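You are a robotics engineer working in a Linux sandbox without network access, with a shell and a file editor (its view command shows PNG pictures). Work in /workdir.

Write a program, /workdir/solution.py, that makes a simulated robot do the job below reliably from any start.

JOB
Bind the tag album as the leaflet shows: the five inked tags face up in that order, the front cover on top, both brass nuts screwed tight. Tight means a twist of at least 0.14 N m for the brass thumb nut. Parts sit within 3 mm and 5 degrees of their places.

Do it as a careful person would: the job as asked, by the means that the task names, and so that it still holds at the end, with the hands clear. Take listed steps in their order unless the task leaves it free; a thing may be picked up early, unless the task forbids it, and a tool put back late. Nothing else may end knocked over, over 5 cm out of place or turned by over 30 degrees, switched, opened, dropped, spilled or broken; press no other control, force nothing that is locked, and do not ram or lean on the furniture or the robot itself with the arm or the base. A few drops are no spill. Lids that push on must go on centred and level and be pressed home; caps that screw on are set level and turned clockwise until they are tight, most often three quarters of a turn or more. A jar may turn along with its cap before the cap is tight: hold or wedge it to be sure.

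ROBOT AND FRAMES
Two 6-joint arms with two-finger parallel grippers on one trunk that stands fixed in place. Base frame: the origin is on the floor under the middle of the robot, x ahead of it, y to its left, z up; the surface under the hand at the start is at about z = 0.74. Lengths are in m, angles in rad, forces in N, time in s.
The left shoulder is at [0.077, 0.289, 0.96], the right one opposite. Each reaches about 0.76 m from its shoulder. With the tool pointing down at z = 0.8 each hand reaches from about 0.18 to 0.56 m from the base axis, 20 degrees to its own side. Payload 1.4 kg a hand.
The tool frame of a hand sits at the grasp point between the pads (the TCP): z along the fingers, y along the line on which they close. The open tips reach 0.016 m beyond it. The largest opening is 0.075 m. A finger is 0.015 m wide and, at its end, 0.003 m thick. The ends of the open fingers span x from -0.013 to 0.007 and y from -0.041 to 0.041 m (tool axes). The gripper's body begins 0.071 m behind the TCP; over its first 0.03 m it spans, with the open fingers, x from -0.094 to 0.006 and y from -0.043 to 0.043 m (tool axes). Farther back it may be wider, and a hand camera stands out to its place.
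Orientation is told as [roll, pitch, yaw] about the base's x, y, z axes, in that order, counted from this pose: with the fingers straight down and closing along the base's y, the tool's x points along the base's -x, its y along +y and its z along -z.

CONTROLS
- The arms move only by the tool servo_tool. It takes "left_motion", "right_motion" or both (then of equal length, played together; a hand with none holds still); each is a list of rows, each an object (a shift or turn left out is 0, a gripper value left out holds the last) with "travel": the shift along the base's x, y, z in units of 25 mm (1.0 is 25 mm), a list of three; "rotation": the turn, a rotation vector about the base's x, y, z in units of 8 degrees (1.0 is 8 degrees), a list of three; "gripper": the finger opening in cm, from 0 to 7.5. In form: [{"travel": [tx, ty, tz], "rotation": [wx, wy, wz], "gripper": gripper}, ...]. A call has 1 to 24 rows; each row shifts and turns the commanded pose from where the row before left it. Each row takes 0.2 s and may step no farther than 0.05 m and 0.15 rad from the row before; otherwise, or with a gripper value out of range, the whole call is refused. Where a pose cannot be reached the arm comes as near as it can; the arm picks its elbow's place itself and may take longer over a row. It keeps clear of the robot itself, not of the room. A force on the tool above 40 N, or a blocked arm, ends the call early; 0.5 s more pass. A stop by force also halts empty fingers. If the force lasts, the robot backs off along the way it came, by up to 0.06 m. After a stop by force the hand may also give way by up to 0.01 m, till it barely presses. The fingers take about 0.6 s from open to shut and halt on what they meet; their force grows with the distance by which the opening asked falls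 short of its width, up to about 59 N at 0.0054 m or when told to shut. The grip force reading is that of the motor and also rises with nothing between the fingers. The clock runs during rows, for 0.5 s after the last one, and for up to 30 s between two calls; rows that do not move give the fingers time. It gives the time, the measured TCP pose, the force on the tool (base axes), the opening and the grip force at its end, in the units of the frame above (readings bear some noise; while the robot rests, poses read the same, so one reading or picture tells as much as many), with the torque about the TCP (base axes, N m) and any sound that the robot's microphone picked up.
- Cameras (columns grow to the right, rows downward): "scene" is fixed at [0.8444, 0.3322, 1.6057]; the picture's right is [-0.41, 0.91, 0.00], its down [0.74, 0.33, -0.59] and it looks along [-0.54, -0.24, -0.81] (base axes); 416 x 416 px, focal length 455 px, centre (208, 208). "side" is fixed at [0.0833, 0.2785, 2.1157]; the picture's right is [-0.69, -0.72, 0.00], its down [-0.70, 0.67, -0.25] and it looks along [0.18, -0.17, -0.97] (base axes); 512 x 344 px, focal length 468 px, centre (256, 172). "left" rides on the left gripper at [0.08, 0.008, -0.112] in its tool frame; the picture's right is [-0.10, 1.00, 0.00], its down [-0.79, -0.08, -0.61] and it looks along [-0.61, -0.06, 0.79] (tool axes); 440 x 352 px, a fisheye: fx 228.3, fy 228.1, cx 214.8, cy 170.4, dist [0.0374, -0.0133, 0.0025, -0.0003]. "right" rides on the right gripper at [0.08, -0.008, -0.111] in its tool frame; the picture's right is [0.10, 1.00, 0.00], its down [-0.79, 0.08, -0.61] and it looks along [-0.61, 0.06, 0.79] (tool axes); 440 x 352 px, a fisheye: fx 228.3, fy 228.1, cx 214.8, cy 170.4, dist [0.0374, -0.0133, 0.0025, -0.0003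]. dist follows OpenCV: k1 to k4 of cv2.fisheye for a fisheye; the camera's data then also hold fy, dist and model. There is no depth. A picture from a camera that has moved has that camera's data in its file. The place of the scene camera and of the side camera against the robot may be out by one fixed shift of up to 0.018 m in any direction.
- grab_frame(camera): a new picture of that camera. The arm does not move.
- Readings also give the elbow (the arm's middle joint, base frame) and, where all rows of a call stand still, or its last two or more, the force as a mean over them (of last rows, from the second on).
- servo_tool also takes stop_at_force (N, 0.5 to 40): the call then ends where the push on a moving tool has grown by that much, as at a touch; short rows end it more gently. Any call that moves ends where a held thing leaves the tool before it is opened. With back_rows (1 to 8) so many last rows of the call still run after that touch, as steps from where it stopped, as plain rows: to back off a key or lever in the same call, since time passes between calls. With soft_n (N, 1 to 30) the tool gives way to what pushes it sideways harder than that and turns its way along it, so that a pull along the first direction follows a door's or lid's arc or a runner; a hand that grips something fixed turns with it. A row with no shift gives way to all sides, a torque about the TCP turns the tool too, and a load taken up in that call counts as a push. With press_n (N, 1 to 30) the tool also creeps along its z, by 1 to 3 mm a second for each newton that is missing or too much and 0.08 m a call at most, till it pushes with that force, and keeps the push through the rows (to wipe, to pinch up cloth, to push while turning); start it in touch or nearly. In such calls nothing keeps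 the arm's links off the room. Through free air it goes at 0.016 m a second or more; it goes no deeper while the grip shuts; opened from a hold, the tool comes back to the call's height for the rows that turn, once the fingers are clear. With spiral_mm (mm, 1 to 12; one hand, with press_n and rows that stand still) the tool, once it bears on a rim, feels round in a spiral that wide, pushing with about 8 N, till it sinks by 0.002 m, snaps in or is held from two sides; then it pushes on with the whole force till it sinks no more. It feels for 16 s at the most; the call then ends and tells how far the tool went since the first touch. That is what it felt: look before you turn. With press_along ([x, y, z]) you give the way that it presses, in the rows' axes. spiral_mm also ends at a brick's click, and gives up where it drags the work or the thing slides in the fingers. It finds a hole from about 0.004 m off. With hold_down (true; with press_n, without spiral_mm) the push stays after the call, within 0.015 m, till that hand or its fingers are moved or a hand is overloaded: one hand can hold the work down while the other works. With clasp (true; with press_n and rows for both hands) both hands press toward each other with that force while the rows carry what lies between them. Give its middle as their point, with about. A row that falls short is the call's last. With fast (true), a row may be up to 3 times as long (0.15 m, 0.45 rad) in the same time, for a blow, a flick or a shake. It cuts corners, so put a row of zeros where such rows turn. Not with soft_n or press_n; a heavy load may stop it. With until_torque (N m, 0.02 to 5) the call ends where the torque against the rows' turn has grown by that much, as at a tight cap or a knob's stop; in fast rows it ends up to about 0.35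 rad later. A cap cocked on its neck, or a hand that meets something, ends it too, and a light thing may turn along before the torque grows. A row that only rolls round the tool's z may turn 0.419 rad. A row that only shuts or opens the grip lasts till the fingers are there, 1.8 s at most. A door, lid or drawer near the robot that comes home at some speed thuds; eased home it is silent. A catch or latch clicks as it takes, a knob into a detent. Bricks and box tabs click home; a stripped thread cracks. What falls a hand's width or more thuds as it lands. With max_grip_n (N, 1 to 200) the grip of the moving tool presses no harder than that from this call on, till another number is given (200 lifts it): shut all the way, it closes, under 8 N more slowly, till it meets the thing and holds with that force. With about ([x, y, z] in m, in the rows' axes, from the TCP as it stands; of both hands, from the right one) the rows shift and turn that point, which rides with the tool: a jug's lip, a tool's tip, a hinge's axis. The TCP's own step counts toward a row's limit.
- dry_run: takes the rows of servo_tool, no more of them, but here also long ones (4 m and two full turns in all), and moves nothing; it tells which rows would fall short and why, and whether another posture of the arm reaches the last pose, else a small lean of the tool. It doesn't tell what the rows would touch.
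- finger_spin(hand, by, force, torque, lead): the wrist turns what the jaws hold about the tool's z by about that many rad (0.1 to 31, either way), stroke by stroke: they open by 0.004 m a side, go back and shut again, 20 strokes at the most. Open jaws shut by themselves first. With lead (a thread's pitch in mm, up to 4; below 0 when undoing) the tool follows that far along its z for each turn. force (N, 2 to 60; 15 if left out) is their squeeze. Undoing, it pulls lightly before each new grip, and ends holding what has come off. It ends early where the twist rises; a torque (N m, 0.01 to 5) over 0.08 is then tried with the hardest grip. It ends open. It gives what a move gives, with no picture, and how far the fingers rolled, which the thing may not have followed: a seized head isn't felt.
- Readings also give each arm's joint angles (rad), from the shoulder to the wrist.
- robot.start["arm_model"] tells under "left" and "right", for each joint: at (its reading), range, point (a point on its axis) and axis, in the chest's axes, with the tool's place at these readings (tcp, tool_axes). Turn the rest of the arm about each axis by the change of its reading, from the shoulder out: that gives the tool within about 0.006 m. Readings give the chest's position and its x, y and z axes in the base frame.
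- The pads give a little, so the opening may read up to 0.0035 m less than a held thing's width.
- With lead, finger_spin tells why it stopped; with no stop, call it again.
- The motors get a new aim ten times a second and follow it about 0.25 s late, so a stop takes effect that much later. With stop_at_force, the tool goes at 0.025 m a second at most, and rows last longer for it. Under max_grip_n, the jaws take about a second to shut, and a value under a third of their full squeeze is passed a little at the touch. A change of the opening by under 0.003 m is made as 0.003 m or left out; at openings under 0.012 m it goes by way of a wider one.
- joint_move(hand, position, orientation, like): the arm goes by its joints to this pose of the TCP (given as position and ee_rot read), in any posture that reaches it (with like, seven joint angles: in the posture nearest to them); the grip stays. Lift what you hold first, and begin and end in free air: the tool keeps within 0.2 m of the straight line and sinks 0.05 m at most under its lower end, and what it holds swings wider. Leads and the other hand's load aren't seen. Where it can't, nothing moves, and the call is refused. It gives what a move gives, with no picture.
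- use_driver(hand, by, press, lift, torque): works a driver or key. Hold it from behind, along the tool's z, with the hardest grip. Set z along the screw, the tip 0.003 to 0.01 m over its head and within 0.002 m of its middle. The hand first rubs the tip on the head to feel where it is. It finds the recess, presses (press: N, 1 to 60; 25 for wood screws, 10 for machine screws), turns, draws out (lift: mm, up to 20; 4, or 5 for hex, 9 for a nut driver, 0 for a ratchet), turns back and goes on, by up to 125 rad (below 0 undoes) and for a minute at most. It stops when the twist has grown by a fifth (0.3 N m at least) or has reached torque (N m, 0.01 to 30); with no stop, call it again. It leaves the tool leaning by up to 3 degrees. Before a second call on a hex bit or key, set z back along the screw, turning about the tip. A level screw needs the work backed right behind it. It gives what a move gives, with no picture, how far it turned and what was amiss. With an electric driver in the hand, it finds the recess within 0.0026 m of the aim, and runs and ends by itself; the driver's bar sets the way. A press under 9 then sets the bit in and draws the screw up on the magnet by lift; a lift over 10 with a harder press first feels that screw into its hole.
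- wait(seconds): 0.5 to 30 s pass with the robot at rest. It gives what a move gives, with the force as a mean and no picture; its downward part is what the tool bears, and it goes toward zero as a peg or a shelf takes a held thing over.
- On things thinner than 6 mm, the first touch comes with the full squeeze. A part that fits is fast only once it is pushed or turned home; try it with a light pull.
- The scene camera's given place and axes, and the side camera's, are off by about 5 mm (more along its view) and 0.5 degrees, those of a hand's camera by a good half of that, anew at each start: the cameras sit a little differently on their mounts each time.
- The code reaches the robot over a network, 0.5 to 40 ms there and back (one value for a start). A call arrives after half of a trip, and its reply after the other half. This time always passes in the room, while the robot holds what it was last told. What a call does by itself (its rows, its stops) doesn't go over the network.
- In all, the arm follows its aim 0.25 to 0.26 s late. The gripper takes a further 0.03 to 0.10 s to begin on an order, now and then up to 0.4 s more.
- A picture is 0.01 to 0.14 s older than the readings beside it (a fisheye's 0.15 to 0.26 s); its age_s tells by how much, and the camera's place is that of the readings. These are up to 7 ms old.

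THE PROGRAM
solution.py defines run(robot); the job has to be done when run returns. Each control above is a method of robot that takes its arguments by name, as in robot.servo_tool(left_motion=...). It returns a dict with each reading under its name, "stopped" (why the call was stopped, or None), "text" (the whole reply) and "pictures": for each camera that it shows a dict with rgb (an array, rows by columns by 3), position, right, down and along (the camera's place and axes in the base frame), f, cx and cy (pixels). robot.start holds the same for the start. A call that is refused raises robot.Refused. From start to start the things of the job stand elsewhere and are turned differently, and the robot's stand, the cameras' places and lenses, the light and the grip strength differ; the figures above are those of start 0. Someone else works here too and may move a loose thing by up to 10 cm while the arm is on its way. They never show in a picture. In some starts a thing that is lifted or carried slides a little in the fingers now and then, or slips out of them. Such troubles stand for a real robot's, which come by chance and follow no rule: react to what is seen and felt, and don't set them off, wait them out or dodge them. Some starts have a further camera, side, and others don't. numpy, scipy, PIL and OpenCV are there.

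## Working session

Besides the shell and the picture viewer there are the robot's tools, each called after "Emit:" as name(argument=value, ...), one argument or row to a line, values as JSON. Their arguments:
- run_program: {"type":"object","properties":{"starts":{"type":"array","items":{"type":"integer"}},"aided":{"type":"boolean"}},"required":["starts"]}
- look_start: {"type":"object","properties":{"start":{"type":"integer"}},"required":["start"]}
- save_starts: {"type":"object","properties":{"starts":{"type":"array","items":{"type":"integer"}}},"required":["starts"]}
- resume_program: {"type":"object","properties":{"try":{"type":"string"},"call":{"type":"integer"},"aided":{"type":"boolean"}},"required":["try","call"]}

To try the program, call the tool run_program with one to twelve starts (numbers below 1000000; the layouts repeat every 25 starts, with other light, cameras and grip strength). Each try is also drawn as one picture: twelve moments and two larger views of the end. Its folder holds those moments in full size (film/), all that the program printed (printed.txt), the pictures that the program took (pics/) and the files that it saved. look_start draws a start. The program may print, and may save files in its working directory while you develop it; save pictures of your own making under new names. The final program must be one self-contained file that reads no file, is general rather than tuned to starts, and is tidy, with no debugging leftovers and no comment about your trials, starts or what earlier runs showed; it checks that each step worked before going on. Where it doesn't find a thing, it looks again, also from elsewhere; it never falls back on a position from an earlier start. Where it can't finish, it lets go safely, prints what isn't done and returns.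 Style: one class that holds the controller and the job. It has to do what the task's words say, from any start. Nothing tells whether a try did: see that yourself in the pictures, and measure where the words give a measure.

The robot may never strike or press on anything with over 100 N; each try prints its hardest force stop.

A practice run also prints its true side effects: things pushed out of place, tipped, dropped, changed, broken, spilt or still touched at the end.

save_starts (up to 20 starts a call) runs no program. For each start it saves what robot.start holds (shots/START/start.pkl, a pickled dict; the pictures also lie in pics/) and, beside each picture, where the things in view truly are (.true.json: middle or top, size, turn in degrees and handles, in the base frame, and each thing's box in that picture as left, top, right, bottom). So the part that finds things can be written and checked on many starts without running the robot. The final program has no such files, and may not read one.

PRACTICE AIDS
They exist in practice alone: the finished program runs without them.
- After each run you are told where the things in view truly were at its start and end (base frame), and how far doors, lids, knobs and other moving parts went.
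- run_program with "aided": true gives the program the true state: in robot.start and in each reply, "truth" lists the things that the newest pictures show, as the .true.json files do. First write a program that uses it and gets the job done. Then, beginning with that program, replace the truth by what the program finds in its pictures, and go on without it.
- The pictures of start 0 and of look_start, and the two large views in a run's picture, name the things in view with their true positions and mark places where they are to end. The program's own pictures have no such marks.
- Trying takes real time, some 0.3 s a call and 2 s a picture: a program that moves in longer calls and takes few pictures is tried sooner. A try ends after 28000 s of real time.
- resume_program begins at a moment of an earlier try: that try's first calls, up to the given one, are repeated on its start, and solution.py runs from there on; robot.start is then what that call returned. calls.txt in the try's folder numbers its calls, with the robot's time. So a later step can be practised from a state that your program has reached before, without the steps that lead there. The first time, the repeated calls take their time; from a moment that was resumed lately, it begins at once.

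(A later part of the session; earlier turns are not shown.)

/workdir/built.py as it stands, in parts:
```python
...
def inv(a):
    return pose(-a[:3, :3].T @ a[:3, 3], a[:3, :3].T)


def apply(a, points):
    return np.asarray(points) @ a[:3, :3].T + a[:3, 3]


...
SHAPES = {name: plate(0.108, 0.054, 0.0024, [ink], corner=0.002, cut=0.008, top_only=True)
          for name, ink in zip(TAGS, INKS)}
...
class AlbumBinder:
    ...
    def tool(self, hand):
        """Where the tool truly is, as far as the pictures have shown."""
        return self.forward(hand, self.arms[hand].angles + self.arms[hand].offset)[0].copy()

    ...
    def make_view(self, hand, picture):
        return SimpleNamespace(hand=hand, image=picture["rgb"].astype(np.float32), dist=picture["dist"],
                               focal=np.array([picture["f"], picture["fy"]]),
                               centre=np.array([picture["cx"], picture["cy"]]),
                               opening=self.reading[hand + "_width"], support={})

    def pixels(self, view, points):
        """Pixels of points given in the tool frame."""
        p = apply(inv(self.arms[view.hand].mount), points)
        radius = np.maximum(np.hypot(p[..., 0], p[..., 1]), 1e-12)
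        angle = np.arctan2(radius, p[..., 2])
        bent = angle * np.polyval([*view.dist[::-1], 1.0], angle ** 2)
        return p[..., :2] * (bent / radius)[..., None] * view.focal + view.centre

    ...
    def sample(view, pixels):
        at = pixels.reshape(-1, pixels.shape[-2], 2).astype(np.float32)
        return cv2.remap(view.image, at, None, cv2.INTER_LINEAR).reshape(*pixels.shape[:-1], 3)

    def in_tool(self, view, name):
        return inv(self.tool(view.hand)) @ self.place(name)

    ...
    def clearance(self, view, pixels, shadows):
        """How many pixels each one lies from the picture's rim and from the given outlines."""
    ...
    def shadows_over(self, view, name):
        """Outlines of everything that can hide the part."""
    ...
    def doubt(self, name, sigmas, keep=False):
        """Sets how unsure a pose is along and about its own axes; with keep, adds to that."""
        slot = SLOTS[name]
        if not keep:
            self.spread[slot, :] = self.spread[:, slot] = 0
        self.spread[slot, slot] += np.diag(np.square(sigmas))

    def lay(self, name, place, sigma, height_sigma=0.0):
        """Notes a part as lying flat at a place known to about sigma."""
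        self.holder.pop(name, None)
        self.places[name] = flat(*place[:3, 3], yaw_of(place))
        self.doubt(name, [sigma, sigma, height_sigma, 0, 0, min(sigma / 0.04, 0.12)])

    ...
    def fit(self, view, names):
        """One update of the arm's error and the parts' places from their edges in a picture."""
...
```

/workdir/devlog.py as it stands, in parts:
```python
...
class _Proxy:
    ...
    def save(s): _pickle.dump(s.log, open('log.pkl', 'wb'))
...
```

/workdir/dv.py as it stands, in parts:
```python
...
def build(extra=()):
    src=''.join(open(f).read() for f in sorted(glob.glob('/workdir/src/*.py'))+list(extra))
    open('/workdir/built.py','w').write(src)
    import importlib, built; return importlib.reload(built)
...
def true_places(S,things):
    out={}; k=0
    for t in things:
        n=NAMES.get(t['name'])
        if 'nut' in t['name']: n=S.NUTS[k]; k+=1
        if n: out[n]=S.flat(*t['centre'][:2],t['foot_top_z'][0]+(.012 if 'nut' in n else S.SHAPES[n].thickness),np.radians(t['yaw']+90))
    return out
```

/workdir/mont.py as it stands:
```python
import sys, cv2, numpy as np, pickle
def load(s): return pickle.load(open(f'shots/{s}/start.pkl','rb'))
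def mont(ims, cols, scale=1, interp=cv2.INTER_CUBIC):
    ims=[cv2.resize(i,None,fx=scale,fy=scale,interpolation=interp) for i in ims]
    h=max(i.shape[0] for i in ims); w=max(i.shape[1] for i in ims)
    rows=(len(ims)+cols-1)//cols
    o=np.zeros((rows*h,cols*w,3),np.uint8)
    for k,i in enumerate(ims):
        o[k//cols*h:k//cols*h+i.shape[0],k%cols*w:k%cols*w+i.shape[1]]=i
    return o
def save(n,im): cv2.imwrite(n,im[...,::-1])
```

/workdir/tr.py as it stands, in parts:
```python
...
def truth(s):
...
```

View /workdir/v/a.png

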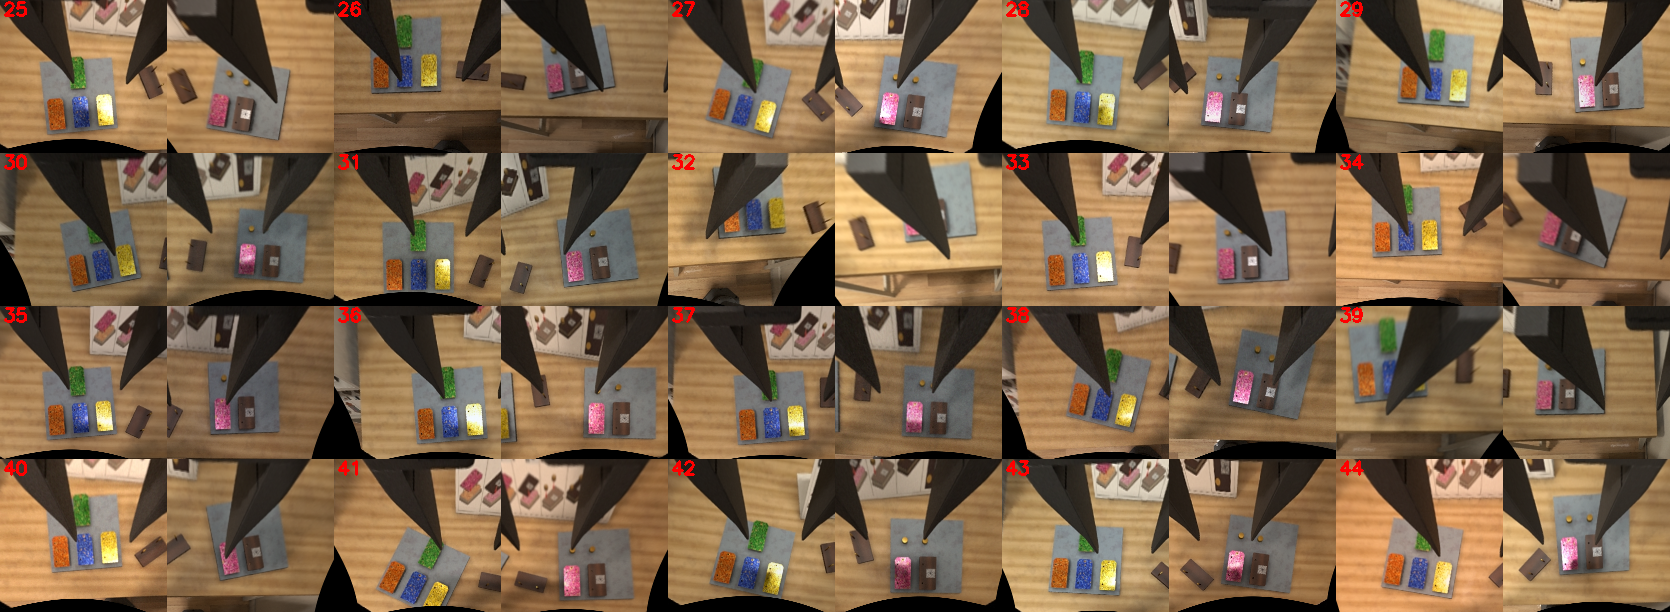

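```bash
cd /workdir; cat > a11.py <<'E'
from dv import *; from tr import truth
from scipy.ndimage import gaussian_filter
S=build(); D={}
for s in range(45):
    st=load(s)
    for h in S.HANDS:
        b=S.AlbumBinder(types.SimpleNamespace(start=st))
        for n,T in true_places(S,truth(s).values()).items(): b.lay(n,T,.001)
        v=b.make_view(h,st['pictures'][h]); b.fit(v,list(b.places)); b.doubt(h,[.02]*6); b.fit(v,list(b.places))
        v.image=cv2.GaussianBlur(v.image,(0,0),1.0)
        X,Y=np.meshgrid(np.arange(.3,.65,.005),np.arange(-.5,.5,.005)); P=np.c_[X.ravel(),Y.ravel(),np.full(X.size,.74)]
        u=b.pixels(v,S.apply(S.inv(b.tool(h)),P)); ok=b.clearance(v,u,v.gripper)>3
        for n in b.places:
            l=S.apply(S.inv(b.places[n]),P); ok&=~((abs(l[:,0])<S.SHAPES[n].length/2+.01)&(abs(l[:,1])<S.SHAPES[n].width/2+.01))
        c=b.sample(v,u[ok][None])[0]; 
        w=c[(c[:,0]>c[:,1]*1.08)&(c[:,1]>c[:,2]*1.12)]; wood=np.median(w,0); D.setdefault('woodref',[]).append(wood[None])
        D.setdefault('wood',[]).append(c[::20]/wood)
        for n in b.places:
            if v.support.get(n,(0,0))[0]<.75 or v.support[n][1]<20: continue
            sh=S.SHAPES[n]; k=.3 if 'nut' in n else .44
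            l=np.c_[np.random.uniform(-k,k,(120,2))*[sh.length,sh.width],np.zeros(120)]
            if n=='front cover': l=l[abs(l[:,0])>.02]
            u=b.pixels(v,S.apply(b.in_tool(v,n),l)); ok=b.clearance(v,u,b.shadows_over(v,n))>(6 if 'board' in n else 2)
            if ok.any(): D.setdefault('nut' if 'nut' in n else 'board' if 'board' in n else n,[]).append(b.sample(v,u[ok][None])[0]/wood)
pickle.dump(D,open('col.pkl','wb'))
E
python a11.py; cat > a12.py <<'E'
from dv import *
D=pickle.load(open('col.pkl','rb')); W=np.vstack(D.pop('woodref')); print(np.percentile(W,[0,10,50,90,100],axis=0), np.percentile(np.log(W[:,[0,2]]/W[:,[1]]),[0,10,50,90,100],axis=0))
C={'wood':(200,170,110),'board':(120,120,120),'nut':(0,0,0),'album back':(110,50,30),'front cover':(160,60,90),'blue tag':(0,0,255),'green tag':(0,190,0),'yellow tag':(230,220,0),'orange tag':(255,120,0),'pink tag':(255,0,200)}
a=np.full((700,800,3),255,np.uint8); c=a.copy()
for n,L in D.items():
    P=np.log(np.vstack(L)+.03); F=np.c_[P[:,0]-P[:,1],P[:,2]-P[:,1],P[:,1]]; print(n,len(L),np.median(F,0),np.percentile(F,5,axis=0),np.percentile(F,95,axis=0))
    for f in F[np.random.permutation(len(F))[:1500]]:
        cv2.circle(a,(int(400+f[0]*300),int(350-f[1]*230)),1,C[n],-1); cv2.circle(c,(int(400+f[1]*250),int(200-f[2]*280)),1,C[n],-1)
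save('v/a.png',np.hstack([a,c]))
E
python a12.py
```

```text
[[106.69  86.25  59.31]
 [144.27 112.28  72.06]
 [168.46 133.83  86.21]
 [195.35 152.31  99.76]
 [235.09 179.8  117.73]] [[ 0.19 -0.53]
 [ 0.21 -0.47]
 [ 0.25 -0.43]
 [ 0.29 -0.39]
 [ 0.38 -0.36]]
wood 90 [0.   0.   0.03] [-0.08 -0.06 -0.29] [0.04 0.2  0.21]
album back 66 [ 0.02  0.23 -0.64] [-0.04  0.11 -1.  ] [ 0.08  0.29 -0.43]
blue tag 71 [-0.45  1.   -0.62] [-0.54  0.77 -0.97] [-0.26  1.14 -0.16]
green tag 53 [-0.73 -0.54 -0.16] [-0.89 -0.67 -0.31] [-0.51 -0.28  0.03]
yellow tag 59 [-0.06 -0.86  0.13] [-0.24 -1.39 -0.24] [-0.    0.12  0.65]
orange tag 54 [ 0.43 -0.75 -0.45] [ 0.31 -1.07 -0.66] [ 0.51 -0.43 -0.22]
pink tag 72 [ 0.46  0.63 -0.52] [ 0.19  0.49 -0.83] [0.62 0.76 0.16]
front cover 66 [ 0.06  0.19 -0.82] [-0.03  0.11 -1.06] [ 0.13  0.27 -0.53]
board 148 [-0.25  0.4  -0.06] [-0.28  0.38 -0.28] [-0.22  0.43  0.09]
```

View /workdir/v/a.png

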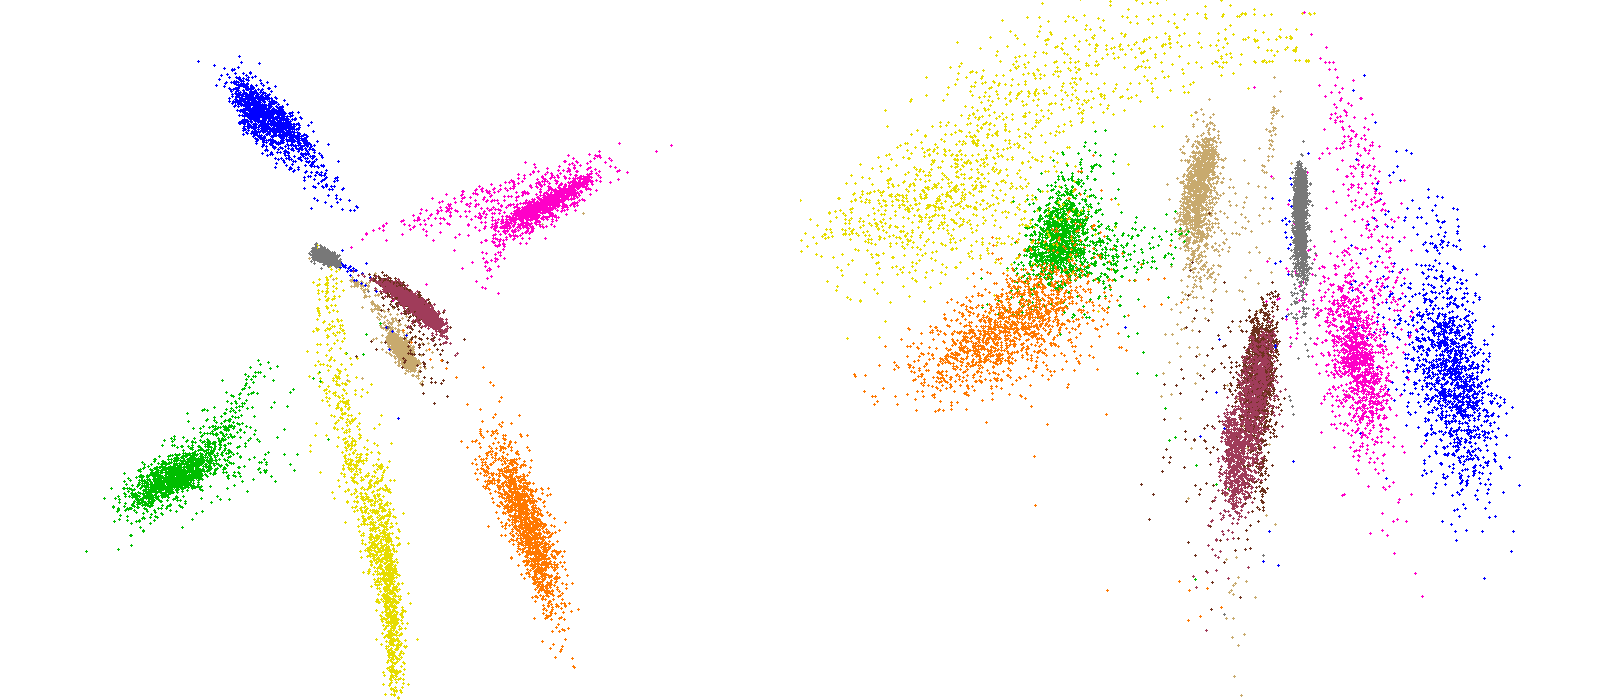

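```bash
cd /workdir; ls; wc -l src/*.py; cat src/00_head.py src/10_move.py
```

```text
a10.py
a11.py
a12.py
a2.py
a3.py
a4.py
a5.py
a6.py
a7.py
a8.py
a9.py
built.py
cam.py
col.pkl
devh.py
devlog.py
dv.py
exp10.py
exp11.py
exp12.py
exp2.py
exp3.py
exp4.py
exp5.py
exp6.py
exp7.py
exp8.py
exp9.py
k1.py
kin.py
m1.py
m2.py
m3.py
mk.py
mont.py
pics
plot.py
runs
shots
solution.py
src
start0
t1.py
tr.py
v
vw.py
  138 src/00_head.py
  151 src/10_move.py
  188 src/20_see.py
   79 src/40_job.py
  556 total
"""Binds the tag album: five tags and the front cover onto the posts, then both nuts.

Poses are 4x4 matrices.  A part's frame sits in the middle of its top face, x along
its length towards the tags' eyelet, y towards the edge with the holes.
"""
from itertools import product
from types import SimpleNamespace

import cv2
import numpy as np
from scipy.ndimage import gaussian_filter1d
from scipy.optimize import least_squares
from scipy.spatial.transform import Rotation

HANDS = ("left", "right")
TAGS = ("blue tag", "green tag", "yellow tag", "orange tag", "pink tag")  # as on the leaflet
LEAVES = TAGS + ("front cover",)
BOARDS = ("tag board", "cover board")
NUTS = ("first nut", "second nut")

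TABLE = 0.74
SLAT = 0.008
POSTS = np.array([[-0.034, 0.018], [0.030, 0.018]])
POST_HEIGHT = 0.025
TIP = np.array([0.005, 0.0, 0.015])  # middle of the fingertips in the tool frame
JOINTS = [0, 1, 3, 4, 5, 6]  # the readings that belong to real joints
FRICTION = np.array([0.008, 0.032, 0.018, 0.022, 0.018, 0.015])  # first guess of how far each joint trails
SCATTER = np.array([0.002, 0.003, 0.003, 0.003, 0.002, 0.002])  # how well a joint can be stopped
STIFFNESS = np.array([80.0, 80.0, 80.0, 10.0, 10.0, 10.0])  # N m a radian
BENT_ELBOW = 0.6


def turn(vector):
    return cv2.Rodrigues(np.asarray(vector, float))[0]


def pose(place=(0, 0, 0), axes=None):
    result = np.eye(4)
    result[:3, 3] = place
    if axes is not None:
        result[:3, :3] = axes
    return result


def flat(x, y, z=0.0, yaw=0.0):
    return pose((x, y, z), turn((0, 0, yaw)))


def inv(a):
    return pose(-a[:3, :3].T @ a[:3, 3], a[:3, :3].T)


def apply(a, points):
    return np.asarray(points) @ a[:3, :3].T + a[:3, 3]


def rotvec(axes):
    return Rotation.from_matrix(axes).as_rotvec()


def gap(a, b):
    """Shift and turn, in the base's axes, that take pose a to pose b."""
    return np.r_[b[:3, 3] - a[:3, 3], rotvec(b[:3, :3] @ a[:3, :3].T)]


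def shifted(a, step):
    return pose(a[:3, 3] + step[:3], turn(step[3:]) @ a[:3, :3])


def raised(a, height):
    return pose(a[:3, 3] + [0, 0, height], a[:3, :3])


def yaw_of(a):
    return np.arctan2(a[1, 0], a[0, 0])


def wrap(angle):
    return (angle + np.pi) % (2 * np.pi) - np.pi


def tool_axes(yaw=0.0, lean=0.0):
    """Fingers down, leaning forward by lean, with the whole hand turned by yaw."""
    return turn((0, 0, yaw)) @ turn((0, -lean, 0)) @ np.diag([-1.0, 1.0, -1.0])


def grip_pose(point, yaw, lean):
    """Tool pose with the fingertips at the point."""
    axes = tool_axes(yaw, lean)
    return pose(point - axes @ TIP, axes)


def plate(length, width, thickness, colours, corner=0.0, cut=0.0, pitch=0.006, top_only=False):
    """A flat part with marks along its outline: short stretches of edge to look for."""
    x, y = length / 2, width / 2
    ends = [(x, cut - y), (x, y - cut), (x - cut, y), (-x, y), (-x, -y), (x - cut, -y)]
    outline = np.array(ends if cut else ends[:2] + ends[3:5])
    marks = []
    for side, (a, b) in enumerate(zip(outline, np.roll(outline, -1, 0))):
        size = np.linalg.norm(b - a)
        along, span = (b - a) / size, size - 2 * corner
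        count = max(1, round(span / pitch))
        marks += [[*(a + along * (corner + span * (i + 0.5) / count)), along[1], -along[0], span / count, side]
                  for i in range(count)]
    return SimpleNamespace(length=length, width=width, thickness=thickness, outline=outline, top_only=top_only,
                           marks=np.array(marks), colours=np.array(colours, np.float32))


def disc(width, thickness, colours):
    angles = np.arange(24) * np.pi / 12
    out = np.c_[np.cos(angles), np.sin(angles)]
    marks = np.c_[out * width / 2, out, np.full(24, 0.002), np.arange(24) // 3]
    return SimpleNamespace(length=width, width=width, thickness=thickness, outline=out * width / 2, top_only=False,
                           marks=marks, colours=np.array(colours, np.float32))


# Each shape lists the mixes of red, green and blue that fall across its edge, from the inside out.
INKS = ((-1, 0, 1), (-0.7, 1.2, -0.5), (0, 1, -1), (1, -1, 0), (0.7, -1.1, 0.4))
SHAPES = {name: plate(0.108, 0.054, 0.0024, [ink], corner=0.002, cut=0.008, top_only=True)
          for name, ink in zip(TAGS, INKS)}
SHAPES["front cover"] = plate(0.114, 0.058, 0.0048, [(-0.3, -0.5, 0), (1, 0, -1)], corner=0.004)
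SHAPES["album back"] = plate(0.114, 0.058, 0.0058, [(-0.5, -0.3, 0)], corner=0.004)
SHAPES.update({name: plate(0.26, 0.26, 0.008, [(-1, 0, 1)], corner=0.005, pitch=0.0125) for name in BOARDS})
SHAPES.update({name: disc(0.02, 0.007, [(0.3, 0.7, -1)]) for name in NUTS})
SLOTS = {name: slice(6 * i, 6 * i + 6) for i, name in enumerate(HANDS + tuple(SHAPES))}


class AlbumBinder:
    def __init__(self, robot):
        self.robot = robot
        self.reading = robot.start
        self.arms = {hand: self.make_arm(hand) for hand in HANDS}
        self.places = {}  # pose of each part: in the world, or in the tool frame while it is held
        self.holder = {}
        self.spread = np.zeros((6 * len(SLOTS),) * 2)  # joint covariance of the arms' offsets and the places
        for hand in HANDS:
            self.doubt(hand, [0.015, 0.025, 0.035, 0.04, 0.04, 0.04])

    # ------------------------------------------------------------------ arms

    def make_arm(self, hand):
        model = self.robot.start["arm_model"][hand]
        chest = pose(self.reading["chest position"], turn(rotvec(np.transpose(self.reading["chest axes"]))))
        axes = np.array(model["axis"])[JOINTS]
        tool = self.read_pose(hand)
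        return SimpleNamespace(
            zero=np.array(model["at"])[JOINTS], limits=np.array(model["range"])[JOINTS],
            points=apply(chest, model["point"])[JOINTS],
            axes=axes / np.linalg.norm(axes, axis=1)[:, None] @ chest[:3, :3].T,
            rest=chest @ pose(model["tcp"], turn(rotvec(np.transpose(model["tool_axes"])))),
            mount=inv(tool) @ self.camera_pose(self.robot.start["pictures"][hand]),
            angles=np.array(self.reading[hand + "_joint angles"])[JOINTS],
            offset=np.zeros(6),  # true joint angles less the read ones
            lag=np.array([-FRICTION, FRICTION]),  # command less reading after a move down, and after one up
            command=tool, known=(None, None))

    def read_pose(self, hand):
        axes = Rotation.from_euler("xyz", self.reading[hand + "_ee_rot"]).as_matrix() @ tool_axes()
        return pose(self.reading[hand + "_position"], axes)

    def forward(self, hand, angles):
        """Tool pose at these joint angles, and its Jacobian in the base's axes."""
        arm, chain, axes, points = self.arms[hand], np.eye(4), [], []
        if not np.array_equal(angles, arm.known[0]):
            for axis, point, angle in zip(arm.axes, arm.points, angles - arm.zero):
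                axes.append(chain[:3, :3] @ axis)
                points.append(apply(chain, point))
                spin = turn(axis * angle)
                chain = chain @ pose(point - spin @ point, spin)
            tool = chain @ arm.rest
            arm.known = angles.copy(), (tool, np.vstack([np.cross(axes, tool[:3, 3] - points).T, np.transpose(axes)]))
        return arm.known[1]

    def inverse(self, hand, goal, angles):
        """Joint angles near the given ones that put the tool at the goal, or None."""
        for _ in range(40):
            tool, jacobian = self.forward(hand, angles)
            miss = gap(tool, goal)
            if np.abs(miss).max() < 1e-6:
                return angles
            step = np.linalg.solve(jacobian.T @ jacobian + 1e-6 * np.eye(6), jacobian.T @ miss)
            angles = angles + step / max(1, np.abs(step).max() / 0.3)
        return None

    def tool(self, hand):
        """Where the tool truly is, as far as the pictures have shown."""
        return self.forward(hand, self.arms[hand].angles + self.arms[hand].offset)[0].copy()

    def own_jacobian(self, hand):
        tool, jacobian = self.forward(hand, self.arms[hand].angles + self.arms[hand].offset)
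        return np.kron(np.eye(2), tool[:3, :3].T) @ jacobian

    def place(self, name):
        return self.tool(self.holder[name]) @ self.places[name] if name in self.holder else self.places[name]

    def note(self, reply):
        """Takes in new readings; every joint that has moved is known a little less well."""
        self.reading = reply
        for hand, arm in self.arms.items():
            angles = np.array(reply[hand + "_joint angles"])[JOINTS]
            moved, arm.angles = np.abs(angles - arm.angles), angles
            self.doubt(hand, min(moved.max(), 0.004) + 0.02 * moved + 0.005 * moved.max(), keep=True)
        return reply

    def send(self, hand, commands, grip=None, **options):
        """Plays commanded poses as rows, cutting up any step that is too long for one."""
        arm, rows = self.arms[hand], []
        for command in commands:
            step = gap(arm.command, command)
            count = 1 + int(max(np.linalg.norm(step[:3]) / 0.048, np.linalg.norm(step[3:]) / 0.145))
            rows += [{"travel": (step[:3] / count / 0.025).tolist(),
                      "rotation": (step[3:] / count / np.radians(8)).tolist()}] * count
            arm.command = command
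        if grip is not None:
            rows[0] = dict(rows[0], gripper=100 * grip)
        for first in range(0, len(rows), 24):
            self.note(self.robot.servo_tool(**{hand + "_motion": rows[first:first + 24]}, **options))
        return self.reading

    def solve(self, hand, goal):
        """Joint readings at which the tool truly is at the goal, or None where that is out of easy reach."""
        arm = self.arms[hand]
        x, y = goal[:2, 3] - arm.points[0, :2]
        heading = np.arctan2(y, x)
        roll = wrap(np.arctan2(-goal[0, 1], goal[1, 1]) - heading)
        side = np.sign(arm.axes[0, 2])
        angles = self.inverse(hand, goal, np.array([side * heading, 0.5, 1.4, 1.1, 1.57, -side * roll]))
        if angles is None:
            return None
        angles = angles - arm.offset
        inside = (angles > arm.limits[:, 0] + 0.05).all() and (angles < arm.limits[:, 1] - 0.05).all()
        return angles if inside and angles[2] > BENT_ELBOW else None

    def follow(self, hand, path, grip=None, rest=True, press=0.0):
        """Takes the joints through these readings, leading each by its friction, and lets them rest at the end."""
        arm = self.arms[hand]
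        steps = np.diff([arm.angles, *path], axis=0)
        slack = arm.lag.mean(0)
        leads = np.where(np.abs(steps) > 1e-6, np.where(steps > 0, arm.lag[1], arm.lag[0]), slack)
        loads = np.array([-press * self.forward(hand, angles)[1][2] / STIFFNESS for angles in path])
        leads, slack = leads + loads, slack + loads[-1]
        aims = [*(path + leads), *[path[-1] + leads[-1]] * 2] + [path[-1] + slack] * rest
        self.send(hand, [self.forward(hand, aim)[0] for aim in aims], grip)
        run = steps[-4:].sum(0)
        way = (run > 0).astype(int)
        rate = 0.4 * np.clip(np.abs(run) / 0.008, 0, 1) * (run * steps[-1] > 0) * (rest and not press)
        arm.lag[way, range(6)] += rate * np.clip(path[-1] - arm.angles, -0.02, 0.02)
        arm.lag = np.clip(arm.lag, np.outer([-2, 0], FRICTION) - 0.004, np.outer([0, 2], FRICTION) + 0.004)

    @staticmethod
    def eased(length, pace):
        """Shares of a way, one a row, that slow down towards its end."""
        return np.sin(np.linspace(0, np.pi / 2, 3 + int(1.5 * length / pace))[1:])

    def drive(self, hand, angles, pace=0.1, grip=None):
        start = self.arms[hand].angles
        self.follow(hand, start + np.outer(self.eased(np.abs(angles - start).max(), pace), angles - start), grip)

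    def twist(self, hand, centre, angle, sink=0.0, rest=True, press=0.0):
        """Turns the tool about the upright line through the centre, counter-clockwise."""
        start = inv(pose(centre)) @ self.tool(hand)
        path = [self.solve(hand, pose(centre) @ flat(0, 0, -sink * share, angle * share) @ start)
                for share in self.eased(abs(angle), 0.12)]
        if any(angles is None for angles in path):
            raise RuntimeError(f"a turn is out of the {hand} arm's reach")
        self.follow(hand, np.array(path), rest=rest, press=press)

    def move(self, hand, goal, pace=0.1, grip=None):
        angles = self.solve(hand, goal)
        if angles is None:
            raise RuntimeError(f"a pose is out of the {hand} arm's reach")
        self.drive(hand, angles, pace, grip)

    def nudge(self, hand, goal, weights):
        """Corrects a small miss with the joints that promise the best result: each one used adds some scatter."""
        arm = self.arms[hand]
        tool, jacobian = self.forward(hand, arm.angles + arm.offset)
        effect, miss = weights @ jacobian, weights @ gap(tool, goal)
        options = []
        for used in np.array(list(product((0, 1), repeat=6)))[1:]:
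            columns = effect * used
            step = np.linalg.solve(columns.T @ columns + np.eye(6) / 0.1 ** 2, columns.T @ miss)
            options.append((np.sum((columns @ step - miss) ** 2) + np.sum((columns * SCATTER) ** 2), step))
        self.drive(hand, arm.angles + min(options, key=lambda option: option[0])[1], pace=0.02)

    def set_grip(self, hand, opening, force=200):
        self.send(hand, [self.arms[hand].command] * 3, opening, max_grip_n=force)
        return self.reading[hand + "_width"]
```

```bash
cd /workdir; cat src/20_see.py src/40_job.py
```

```text
    # ------------------------------------------------------------------ pictures

    @staticmethod
    def camera_pose(picture):
        axes = np.transpose([picture["right"], picture["down"], picture["along"]])
        return pose(picture["position"], turn(rotvec(axes)))

    def make_view(self, hand, picture):
        return SimpleNamespace(hand=hand, image=picture["rgb"].astype(np.float32), dist=picture["dist"],
                               focal=np.array([picture["f"], picture["fy"]]),
                               centre=np.array([picture["cx"], picture["cy"]]),
                               opening=self.reading[hand + "_width"], support={})

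    def pixels(self, view, points):
        """Pixels of points given in the tool frame."""
        p = apply(inv(self.arms[view.hand].mount), points)
        radius = np.maximum(np.hypot(p[..., 0], p[..., 1]), 1e-12)
        angle = np.arctan2(radius, p[..., 2])
        bent = angle * np.polyval([*view.dist[::-1], 1.0], angle ** 2)
        return p[..., :2] * (bent / radius)[..., None] * view.focal + view.centre

    @staticmethod
    def sample(view, pixels):
        at = pixels.reshape(-1, pixels.shape[-2], 2).astype(np.float32)
        return cv2.remap(view.image, at, None, cv2.INTER_LINEAR).reshape(*pixels.shape[:-1], 3)

    def in_tool(self, view, name):
        return inv(self.tool(view.hand)) @ self.place(name)

    def shadow(self, view, corners):
        """Outline in the picture of the convex body with these corners (tool frame)."""
        points = np.asarray(corners)
        blends = np.linspace(0, 0.5, 3)[:, None, None, None]
        pixels = self.pixels(view, points[:, None] * blends + points[None] * (1 - blends)).reshape(-1, 2)
        return cv2.convexHull(pixels.astype(np.float32))[:, 0]

    def part_shadow(self, view, name):
        shape = SHAPES[name]
        outline = shape.outline[::max(1, len(shape.outline) // 12)]
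        corners = [(x, y, z) for x, y in outline for z in (0, -shape.thickness)]
        return self.shadow(view, apply(self.in_tool(view, name), corners))

    def gripper_shadows(self, view):
        finger = np.array([[0.007, 0, 0.016], [0.007, 0.003, 0.016], [0.002, 0, 0.016], [0.007, 0, -0.07],
                           [0.007, 0.026, -0.052], [0.007, 0.027, -0.068], [-0.07, 0, -0.07], [-0.07, 0.02, -0.07]])
        fingers = [(finger + [0, view.opening / 2, 0]) * [1, side, 1] for side in (-1, 1)]
        body = [(x, y, z) for x in (0.007, -0.09) for y in (-0.056, 0.056) for z in (-0.063, -0.2)]
        return [self.shadow(view, corners) for corners in fingers + [body]]

    def clearance(self, view, pixels, shadows):
        """How many pixels each one lies from the picture's rim and from the given outlines."""
        height, width = view.image.shape[:2]
        middle = pixels - [width / 2, height / 2]
        clear = np.minimum(([width / 2, height / 2] - np.abs(middle)).min(-1), 245 - np.linalg.norm(middle, axis=-1))
        for outline in shadows:
            sides = np.roll(outline, -1, 0) - outline
            normals = sides[:, ::-1] * [1, -1] / np.maximum(np.linalg.norm(sides, axis=1), 1e-6)[:, None]
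            clear = np.minimum(clear, (pixels @ normals.T - (outline * normals).sum(1)).max(-1))
        return clear

    def shadows_over(self, view, name):
        """Outlines of everything that can hide the part."""
        if not hasattr(view, "gripper"):
            view.gripper = self.gripper_shadows(view)
        level = self.place(name)[2, 3] + 0.0005
        above = [other for other in self.places if other not in BOARDS and self.place(other)[2, 3] > level
                 and self.in_tool(view, other)[2, 3] > -0.05]
        return view.gripper + [self.part_shadow(view, other) for other in above]

    # ------------------------------------------------------------------ tracking by edges

    def doubt(self, name, sigmas, keep=False):
        """Sets how unsure a pose is along and about its own axes; with keep, adds to that."""
        slot = SLOTS[name]
        if not keep:
            self.spread[slot, :] = self.spread[:, slot] = 0
        self.spread[slot, slot] += np.diag(np.square(sigmas))

    def lay(self, name, place, sigma, height_sigma=0.0):
        """Notes a part as lying flat at a place known to about sigma."""
        self.holder.pop(name, None)
        self.places[name] = flat(*place[:3, 3], yaw_of(place))
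        self.doubt(name, [sigma, sigma, height_sigma, 0, 0, min(sigma / 0.04, 0.12)])

    def marks(self, view, name, shadows):
        """The visible marks of a part's outline and how their pixels follow the unknown poses."""
        shape, frame = SHAPES[name], self.in_tool(view, name)
        eye = apply(inv(frame), self.arms[view.hand].mount[:3, 3])
        xy, out, size, side = np.hsplit(shape.marks, [2, 4, 5])
        facing = ((eye[:2] - xy) * out).sum(1) > 0
        local = np.c_[xy, -shape.thickness * (facing & (not shape.top_only))]
        along = np.c_[-out[:, 1], out[:, 0], np.zeros(len(xy))] * size
        strip = self.pixels(view, apply(frame, local[:, None] + along[:, None] * np.linspace(-0.42, 0.42, 7)[:, None]))
        points, pixel = apply(frame, local), strip[:, 3]
        run = strip[:, -1] - strip[:, 0]
        length = np.maximum(np.linalg.norm(run, axis=1), 1e-9)
        normal = run[:, ::-1] * [-1, 1] / length[:, None]
        slope = ((self.pixels(view, points[:, None] + 1e-5 * np.eye(3)) - pixel[:, None]) * normal[:, None]).sum(2) / 1e-5
        jacobian = np.zeros((len(xy), len(self.spread)))
        own = slope @ frame[:3, :3]
        jacobian[:, SLOTS[name]] = np.c_[own, np.cross(local, own)]
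        if self.holder.get(name) != view.hand:
            jacobian[:, SLOTS[view.hand]] = -np.c_[slope, np.cross(points, slope)] @ self.own_jacobian(view.hand)
        clear = self.clearance(view, strip[:, ::3], shadows).min(1)
        keep = (clear > 3) & (length > 0.8) & (np.linalg.norm(points, axis=1) < 0.5)
        return SimpleNamespace(strip=strip[keep], normal=normal[keep], jacobian=jacobian[keep], clear=clear[keep],
                               side=side[keep, 0].astype(int), local=local[keep])

    def find_edges(self, view, name, marks, reach):
        """Offset along the normal, and strength, of the best edge within reach of each mark."""
        steps = np.arange(-np.ceil(reach.max()) - 3, np.ceil(reach.max()) + 3.1, 0.5)
        lines = marks.strip[:, :, None] + marks.normal[:, None, None] * steps[:, None]
        profile = self.sample(view, lines).mean(1) @ SHAPES[name].colours.T
        fall = (-2 * gaussian_filter1d(profile, 1.6, axis=1, order=1, mode="nearest")).max(2)
        peak = (fall[:, 1:-1] >= fall[:, :-2]) & (fall[:, 1:-1] >= fall[:, 2:])
        distance = np.abs(steps[1:-1]) / reach[:, None]
        merit = np.where(peak & (distance <= 1), fall[:, 1:-1] * (1 - 0.4 * distance ** 2), 0)
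        rows, best = np.arange(len(fall)), merit.argmax(1) + 1
        before, strength, after = (fall[rows, best + i] for i in (-1, 0, 1))
        offset = steps[best] + 0.25 * (after - before) / np.maximum(2 * strength - before - after, 1e-6)
        return offset, np.where(merit.max(1) > 0, strength, 0)

    def correct(self, step):
        for name, slot in SLOTS.items():
            if name in HANDS:
                self.arms[name].offset = self.arms[name].offset + step[slot]
            elif name in self.places:
                self.places[name] = self.places[name] @ pose(step[slot][:3], turn(step[slot][3:]))

    def fit(self, view, names):
        """One update of the arm's error and the parts' places from their edges in a picture."""
        prior, total, posterior = self.spread, np.zeros(len(self.spread)), self.spread
        for round_ in range(7):
            if round_ in (0, 2, 4):
                shadows = {name: self.shadows_over(view, name) for name in names}
            view.edges = {}
            for name in names:
                marks = self.marks(view, name, shadows[name])
                if len(marks.side):
                    sigma = np.sqrt(np.einsum("ij,ij->i", marks.jacobian @ prior, marks.jacobian))
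                    reach = np.clip(np.minimum(2.5 * sigma, 16) * 0.55 ** round_, 2.2, None)
                    marks.reach = np.minimum(reach, np.maximum(marks.clear - 2, 2.2))
                    marks.offset, strength = self.find_edges(view, name, marks, marks.reach)
                    marks.trust = np.clip((strength - 1.5) / 4, 0, 1)
                    marks.variance = 0.2 ** 2 + 0.12 ** 2 * np.bincount(marks.side)[marks.side]
                    view.edges[name] = marks
            if not view.edges:
                break
            jacobian, offset, reach, trust, variance = (
                np.concatenate([getattr(marks, key) for marks in view.edges.values()])
                for key in ("jacobian", "offset", "reach", "trust", "variance"))
            step = np.zeros(len(prior))
            for tightness in (0.8, 0.5, 0.3, 0.25):
                weight = trust / variance / (1 + ((offset - jacobian @ step) / (tightness * reach)) ** 2) ** 2
                weight *= (2.2 / reach) ** 2
                posterior = np.linalg.solve(np.eye(len(prior)) + prior @ (jacobian.T * weight) @ jacobian, prior)
                step = posterior @ jacobian.T @ (weight * (offset + jacobian @ total)) - total
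            total += step
            self.correct(step)
        self.spread = (posterior + posterior.T) / 2
        for name, marks in view.edges.items():
            marks.good = (marks.trust > 0.3) & (np.abs(marks.offset) < 0.9)
            view.support[name] = (marks.good.mean(), len(marks.good))

    def look(self, hand):
        view = self.make_view(hand, self.robot.grab_frame(camera=hand)["pictures"][hand])
        self.fit(view, [name for name in self.places if self.holder.get(name, hand) == hand])
        return view

    def calibrate(self, hand, views):
        """Corrects the camera's place on the hand so that the fingertips appear where they are."""
        image = np.sort([view.image.mean(2) for view in views], axis=0)[len(views) // 2]
        image = cv2.resize(image, None, fx=4, fy=4, interpolation=cv2.INTER_CUBIC)
        tips = np.array([[0.007, side * (views[0].opening / 2 + 0.0016), 0.0148] for side in (-1, 1)])
        seen = []
        for x, y in ((self.pixels(views[0], tips) + 0.5) * 4).astype(int):
            patch = image[y - 60:y + 60, x - 60:x + 60]
            dark = patch < (np.percentile(patch, 5) + np.median(patch[:60])) / 2
            labels = cv2.connectedComponents(dark.astype(np.uint8))[1]
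            rows, columns = np.nonzero(labels == np.bincount(labels[-1], dark[-1]).argmax())
            end = rows < rows.min() + 6
            seen.append(np.array([columns[end].mean() + 0.5 + x - 60, rows.min() + y - 60]) / 4 - 0.5)
        found = least_squares(lambda shift: (self.pixels(views[0], tips + shift) - seen).ravel(), np.zeros(3))
        if np.abs(found.fun).max() > 1.0 or np.linalg.norm(found.x) > 0.009:
            return False
        self.arms[hand].mount[:3, 3] -= found.x
        return True

    # ------------------------------------------------------------------ taking and placing

    def settle(self, hand, goal, weights, tries=8):
        """Looks and corrects until the weighted miss from the (possibly changing) goal is under one."""
        for attempt in range(tries + 1):
            self.look(hand)
            miss = np.linalg.norm(weights @ gap(self.tool(hand), goal()))
            self.say("settle", attempt, round(miss, 2), gap(self.tool(hand), goal()) * 1000)
            if miss < 1 + 0.05 * attempt:
                return True
            if attempt < tries:
                self.nudge(hand, goal(), weights)
        return False

    @staticmethod
    def tolerances(frame, *sizes):
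        """Weights for misses along and about the axes of a frame."""
        return np.kron(np.eye(2), frame[:3, :3].T) / np.array(sizes)[:, None]

    def hold(self, hand, name, sigmas):
        self.places[name] = inv(self.tool(hand)) @ self.places[name]
        self.holder[name] = hand
        self.doubt(name, sigmas)

    def take_leaf(self, hand, name, lean):
        shape = SHAPES[name]
        grip = grip_pose(np.array([0, 0, -shape.thickness - 0.004]), 0, lean)
        for height in (0.06, 0.02):
            self.move(hand, raised(self.places[name] @ grip, height), grip=0.072)
            self.look(hand)
        self.move(hand, self.places[name] @ grip, pace=0.03)
        self.settle(hand, lambda: self.places[name] @ grip,
                    self.tolerances(self.places[name], 0.005, 0.002, 0.0015, 0.025, 0.035, 0.04))
        width = self.set_grip(hand, 0.0, force=8)
        self.say("width", width, self.reading[hand + "_gripper_force"])
        self.hold(hand, name, [0.002, 0.002, 0.001, 0.02, 0.02, 0.04])
        self.look(hand)
        self.move(hand, raised(self.tool(hand), 0.05), pace=0.05)
        self.doubt(name, [0.001, 0.001, 0.001, 0.02, 0.03, 0.02], keep=True)
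        self.look(hand)

    def over_posts(self, name, height):
        """Tool pose that holds the leaf's underside this high above the back's face."""
        return raised(self.places["album back"], height + SHAPES[name].thickness) @ inv(self.places[name])

    def thread_leaf(self, hand, name, stack):
        arm = self.arms[hand]
        for height in (0.05, 0.018):
            self.move(hand, self.over_posts(name, POST_HEIGHT + height))
            self.look(hand)
        jacobian = self.forward(hand, arm.angles + arm.offset)[1]
        shoulder = jacobian[:, 1] / jacobian[2, 1]  # how the tool moves while the shoulder alone lifts it

        def hover():
            return shifted(self.over_posts(name, POST_HEIGHT), shoulder * 0.005)

        rows = []
        for hole in apply(self.places["album back"], np.c_[POSTS, [POST_HEIGHT] * 2]):
            motion = np.c_[np.eye(3), np.cross(np.eye(3), hole - hover()[:3, 3]).T]
            slope = motion @ shoulder
            rows += [*(motion[:2] - np.outer(slope[:2] / slope[2], motion[2])) / 0.0009, motion[2] / 0.005]
        weights = np.vstack([rows, np.eye(6)[3:5] / 0.05])
        self.move(hand, hover(), pace=0.03)
        self.settle(hand, hover, weights, tries=14)
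        for attempt in range(6):
            depth = self.tool(hand)[2, 3] - self.over_posts(name, POST_HEIGHT - 0.005)[2, 3]
            self.say("depth", depth, gap(self.tool(hand), self.over_posts(name, POST_HEIGHT)) * 1000)
            if depth < 0.001:
                break
            self.drive(hand, arm.angles - np.eye(6)[1] * (depth + 0.001 * attempt) / jacobian[2, 1], pace=0.01)
            self.doubt(name, [0.0003, 0.0003, 0.0005, 0.02, 0.02, 0.005], keep=True)
            self.doubt("album back", [0.0005, 0.0005, 0, 0, 0, 0.01], keep=True)
            self.look(hand)
        self.set_grip(hand, 0.07)
        self.lay(name, raised(self.places["album back"], stack + SHAPES[name].thickness), 0.001)
        self.look(hand)
        self.move(hand, raised(self.tool(hand), 0.05), pace=0.05)
        self.look(hand)
```

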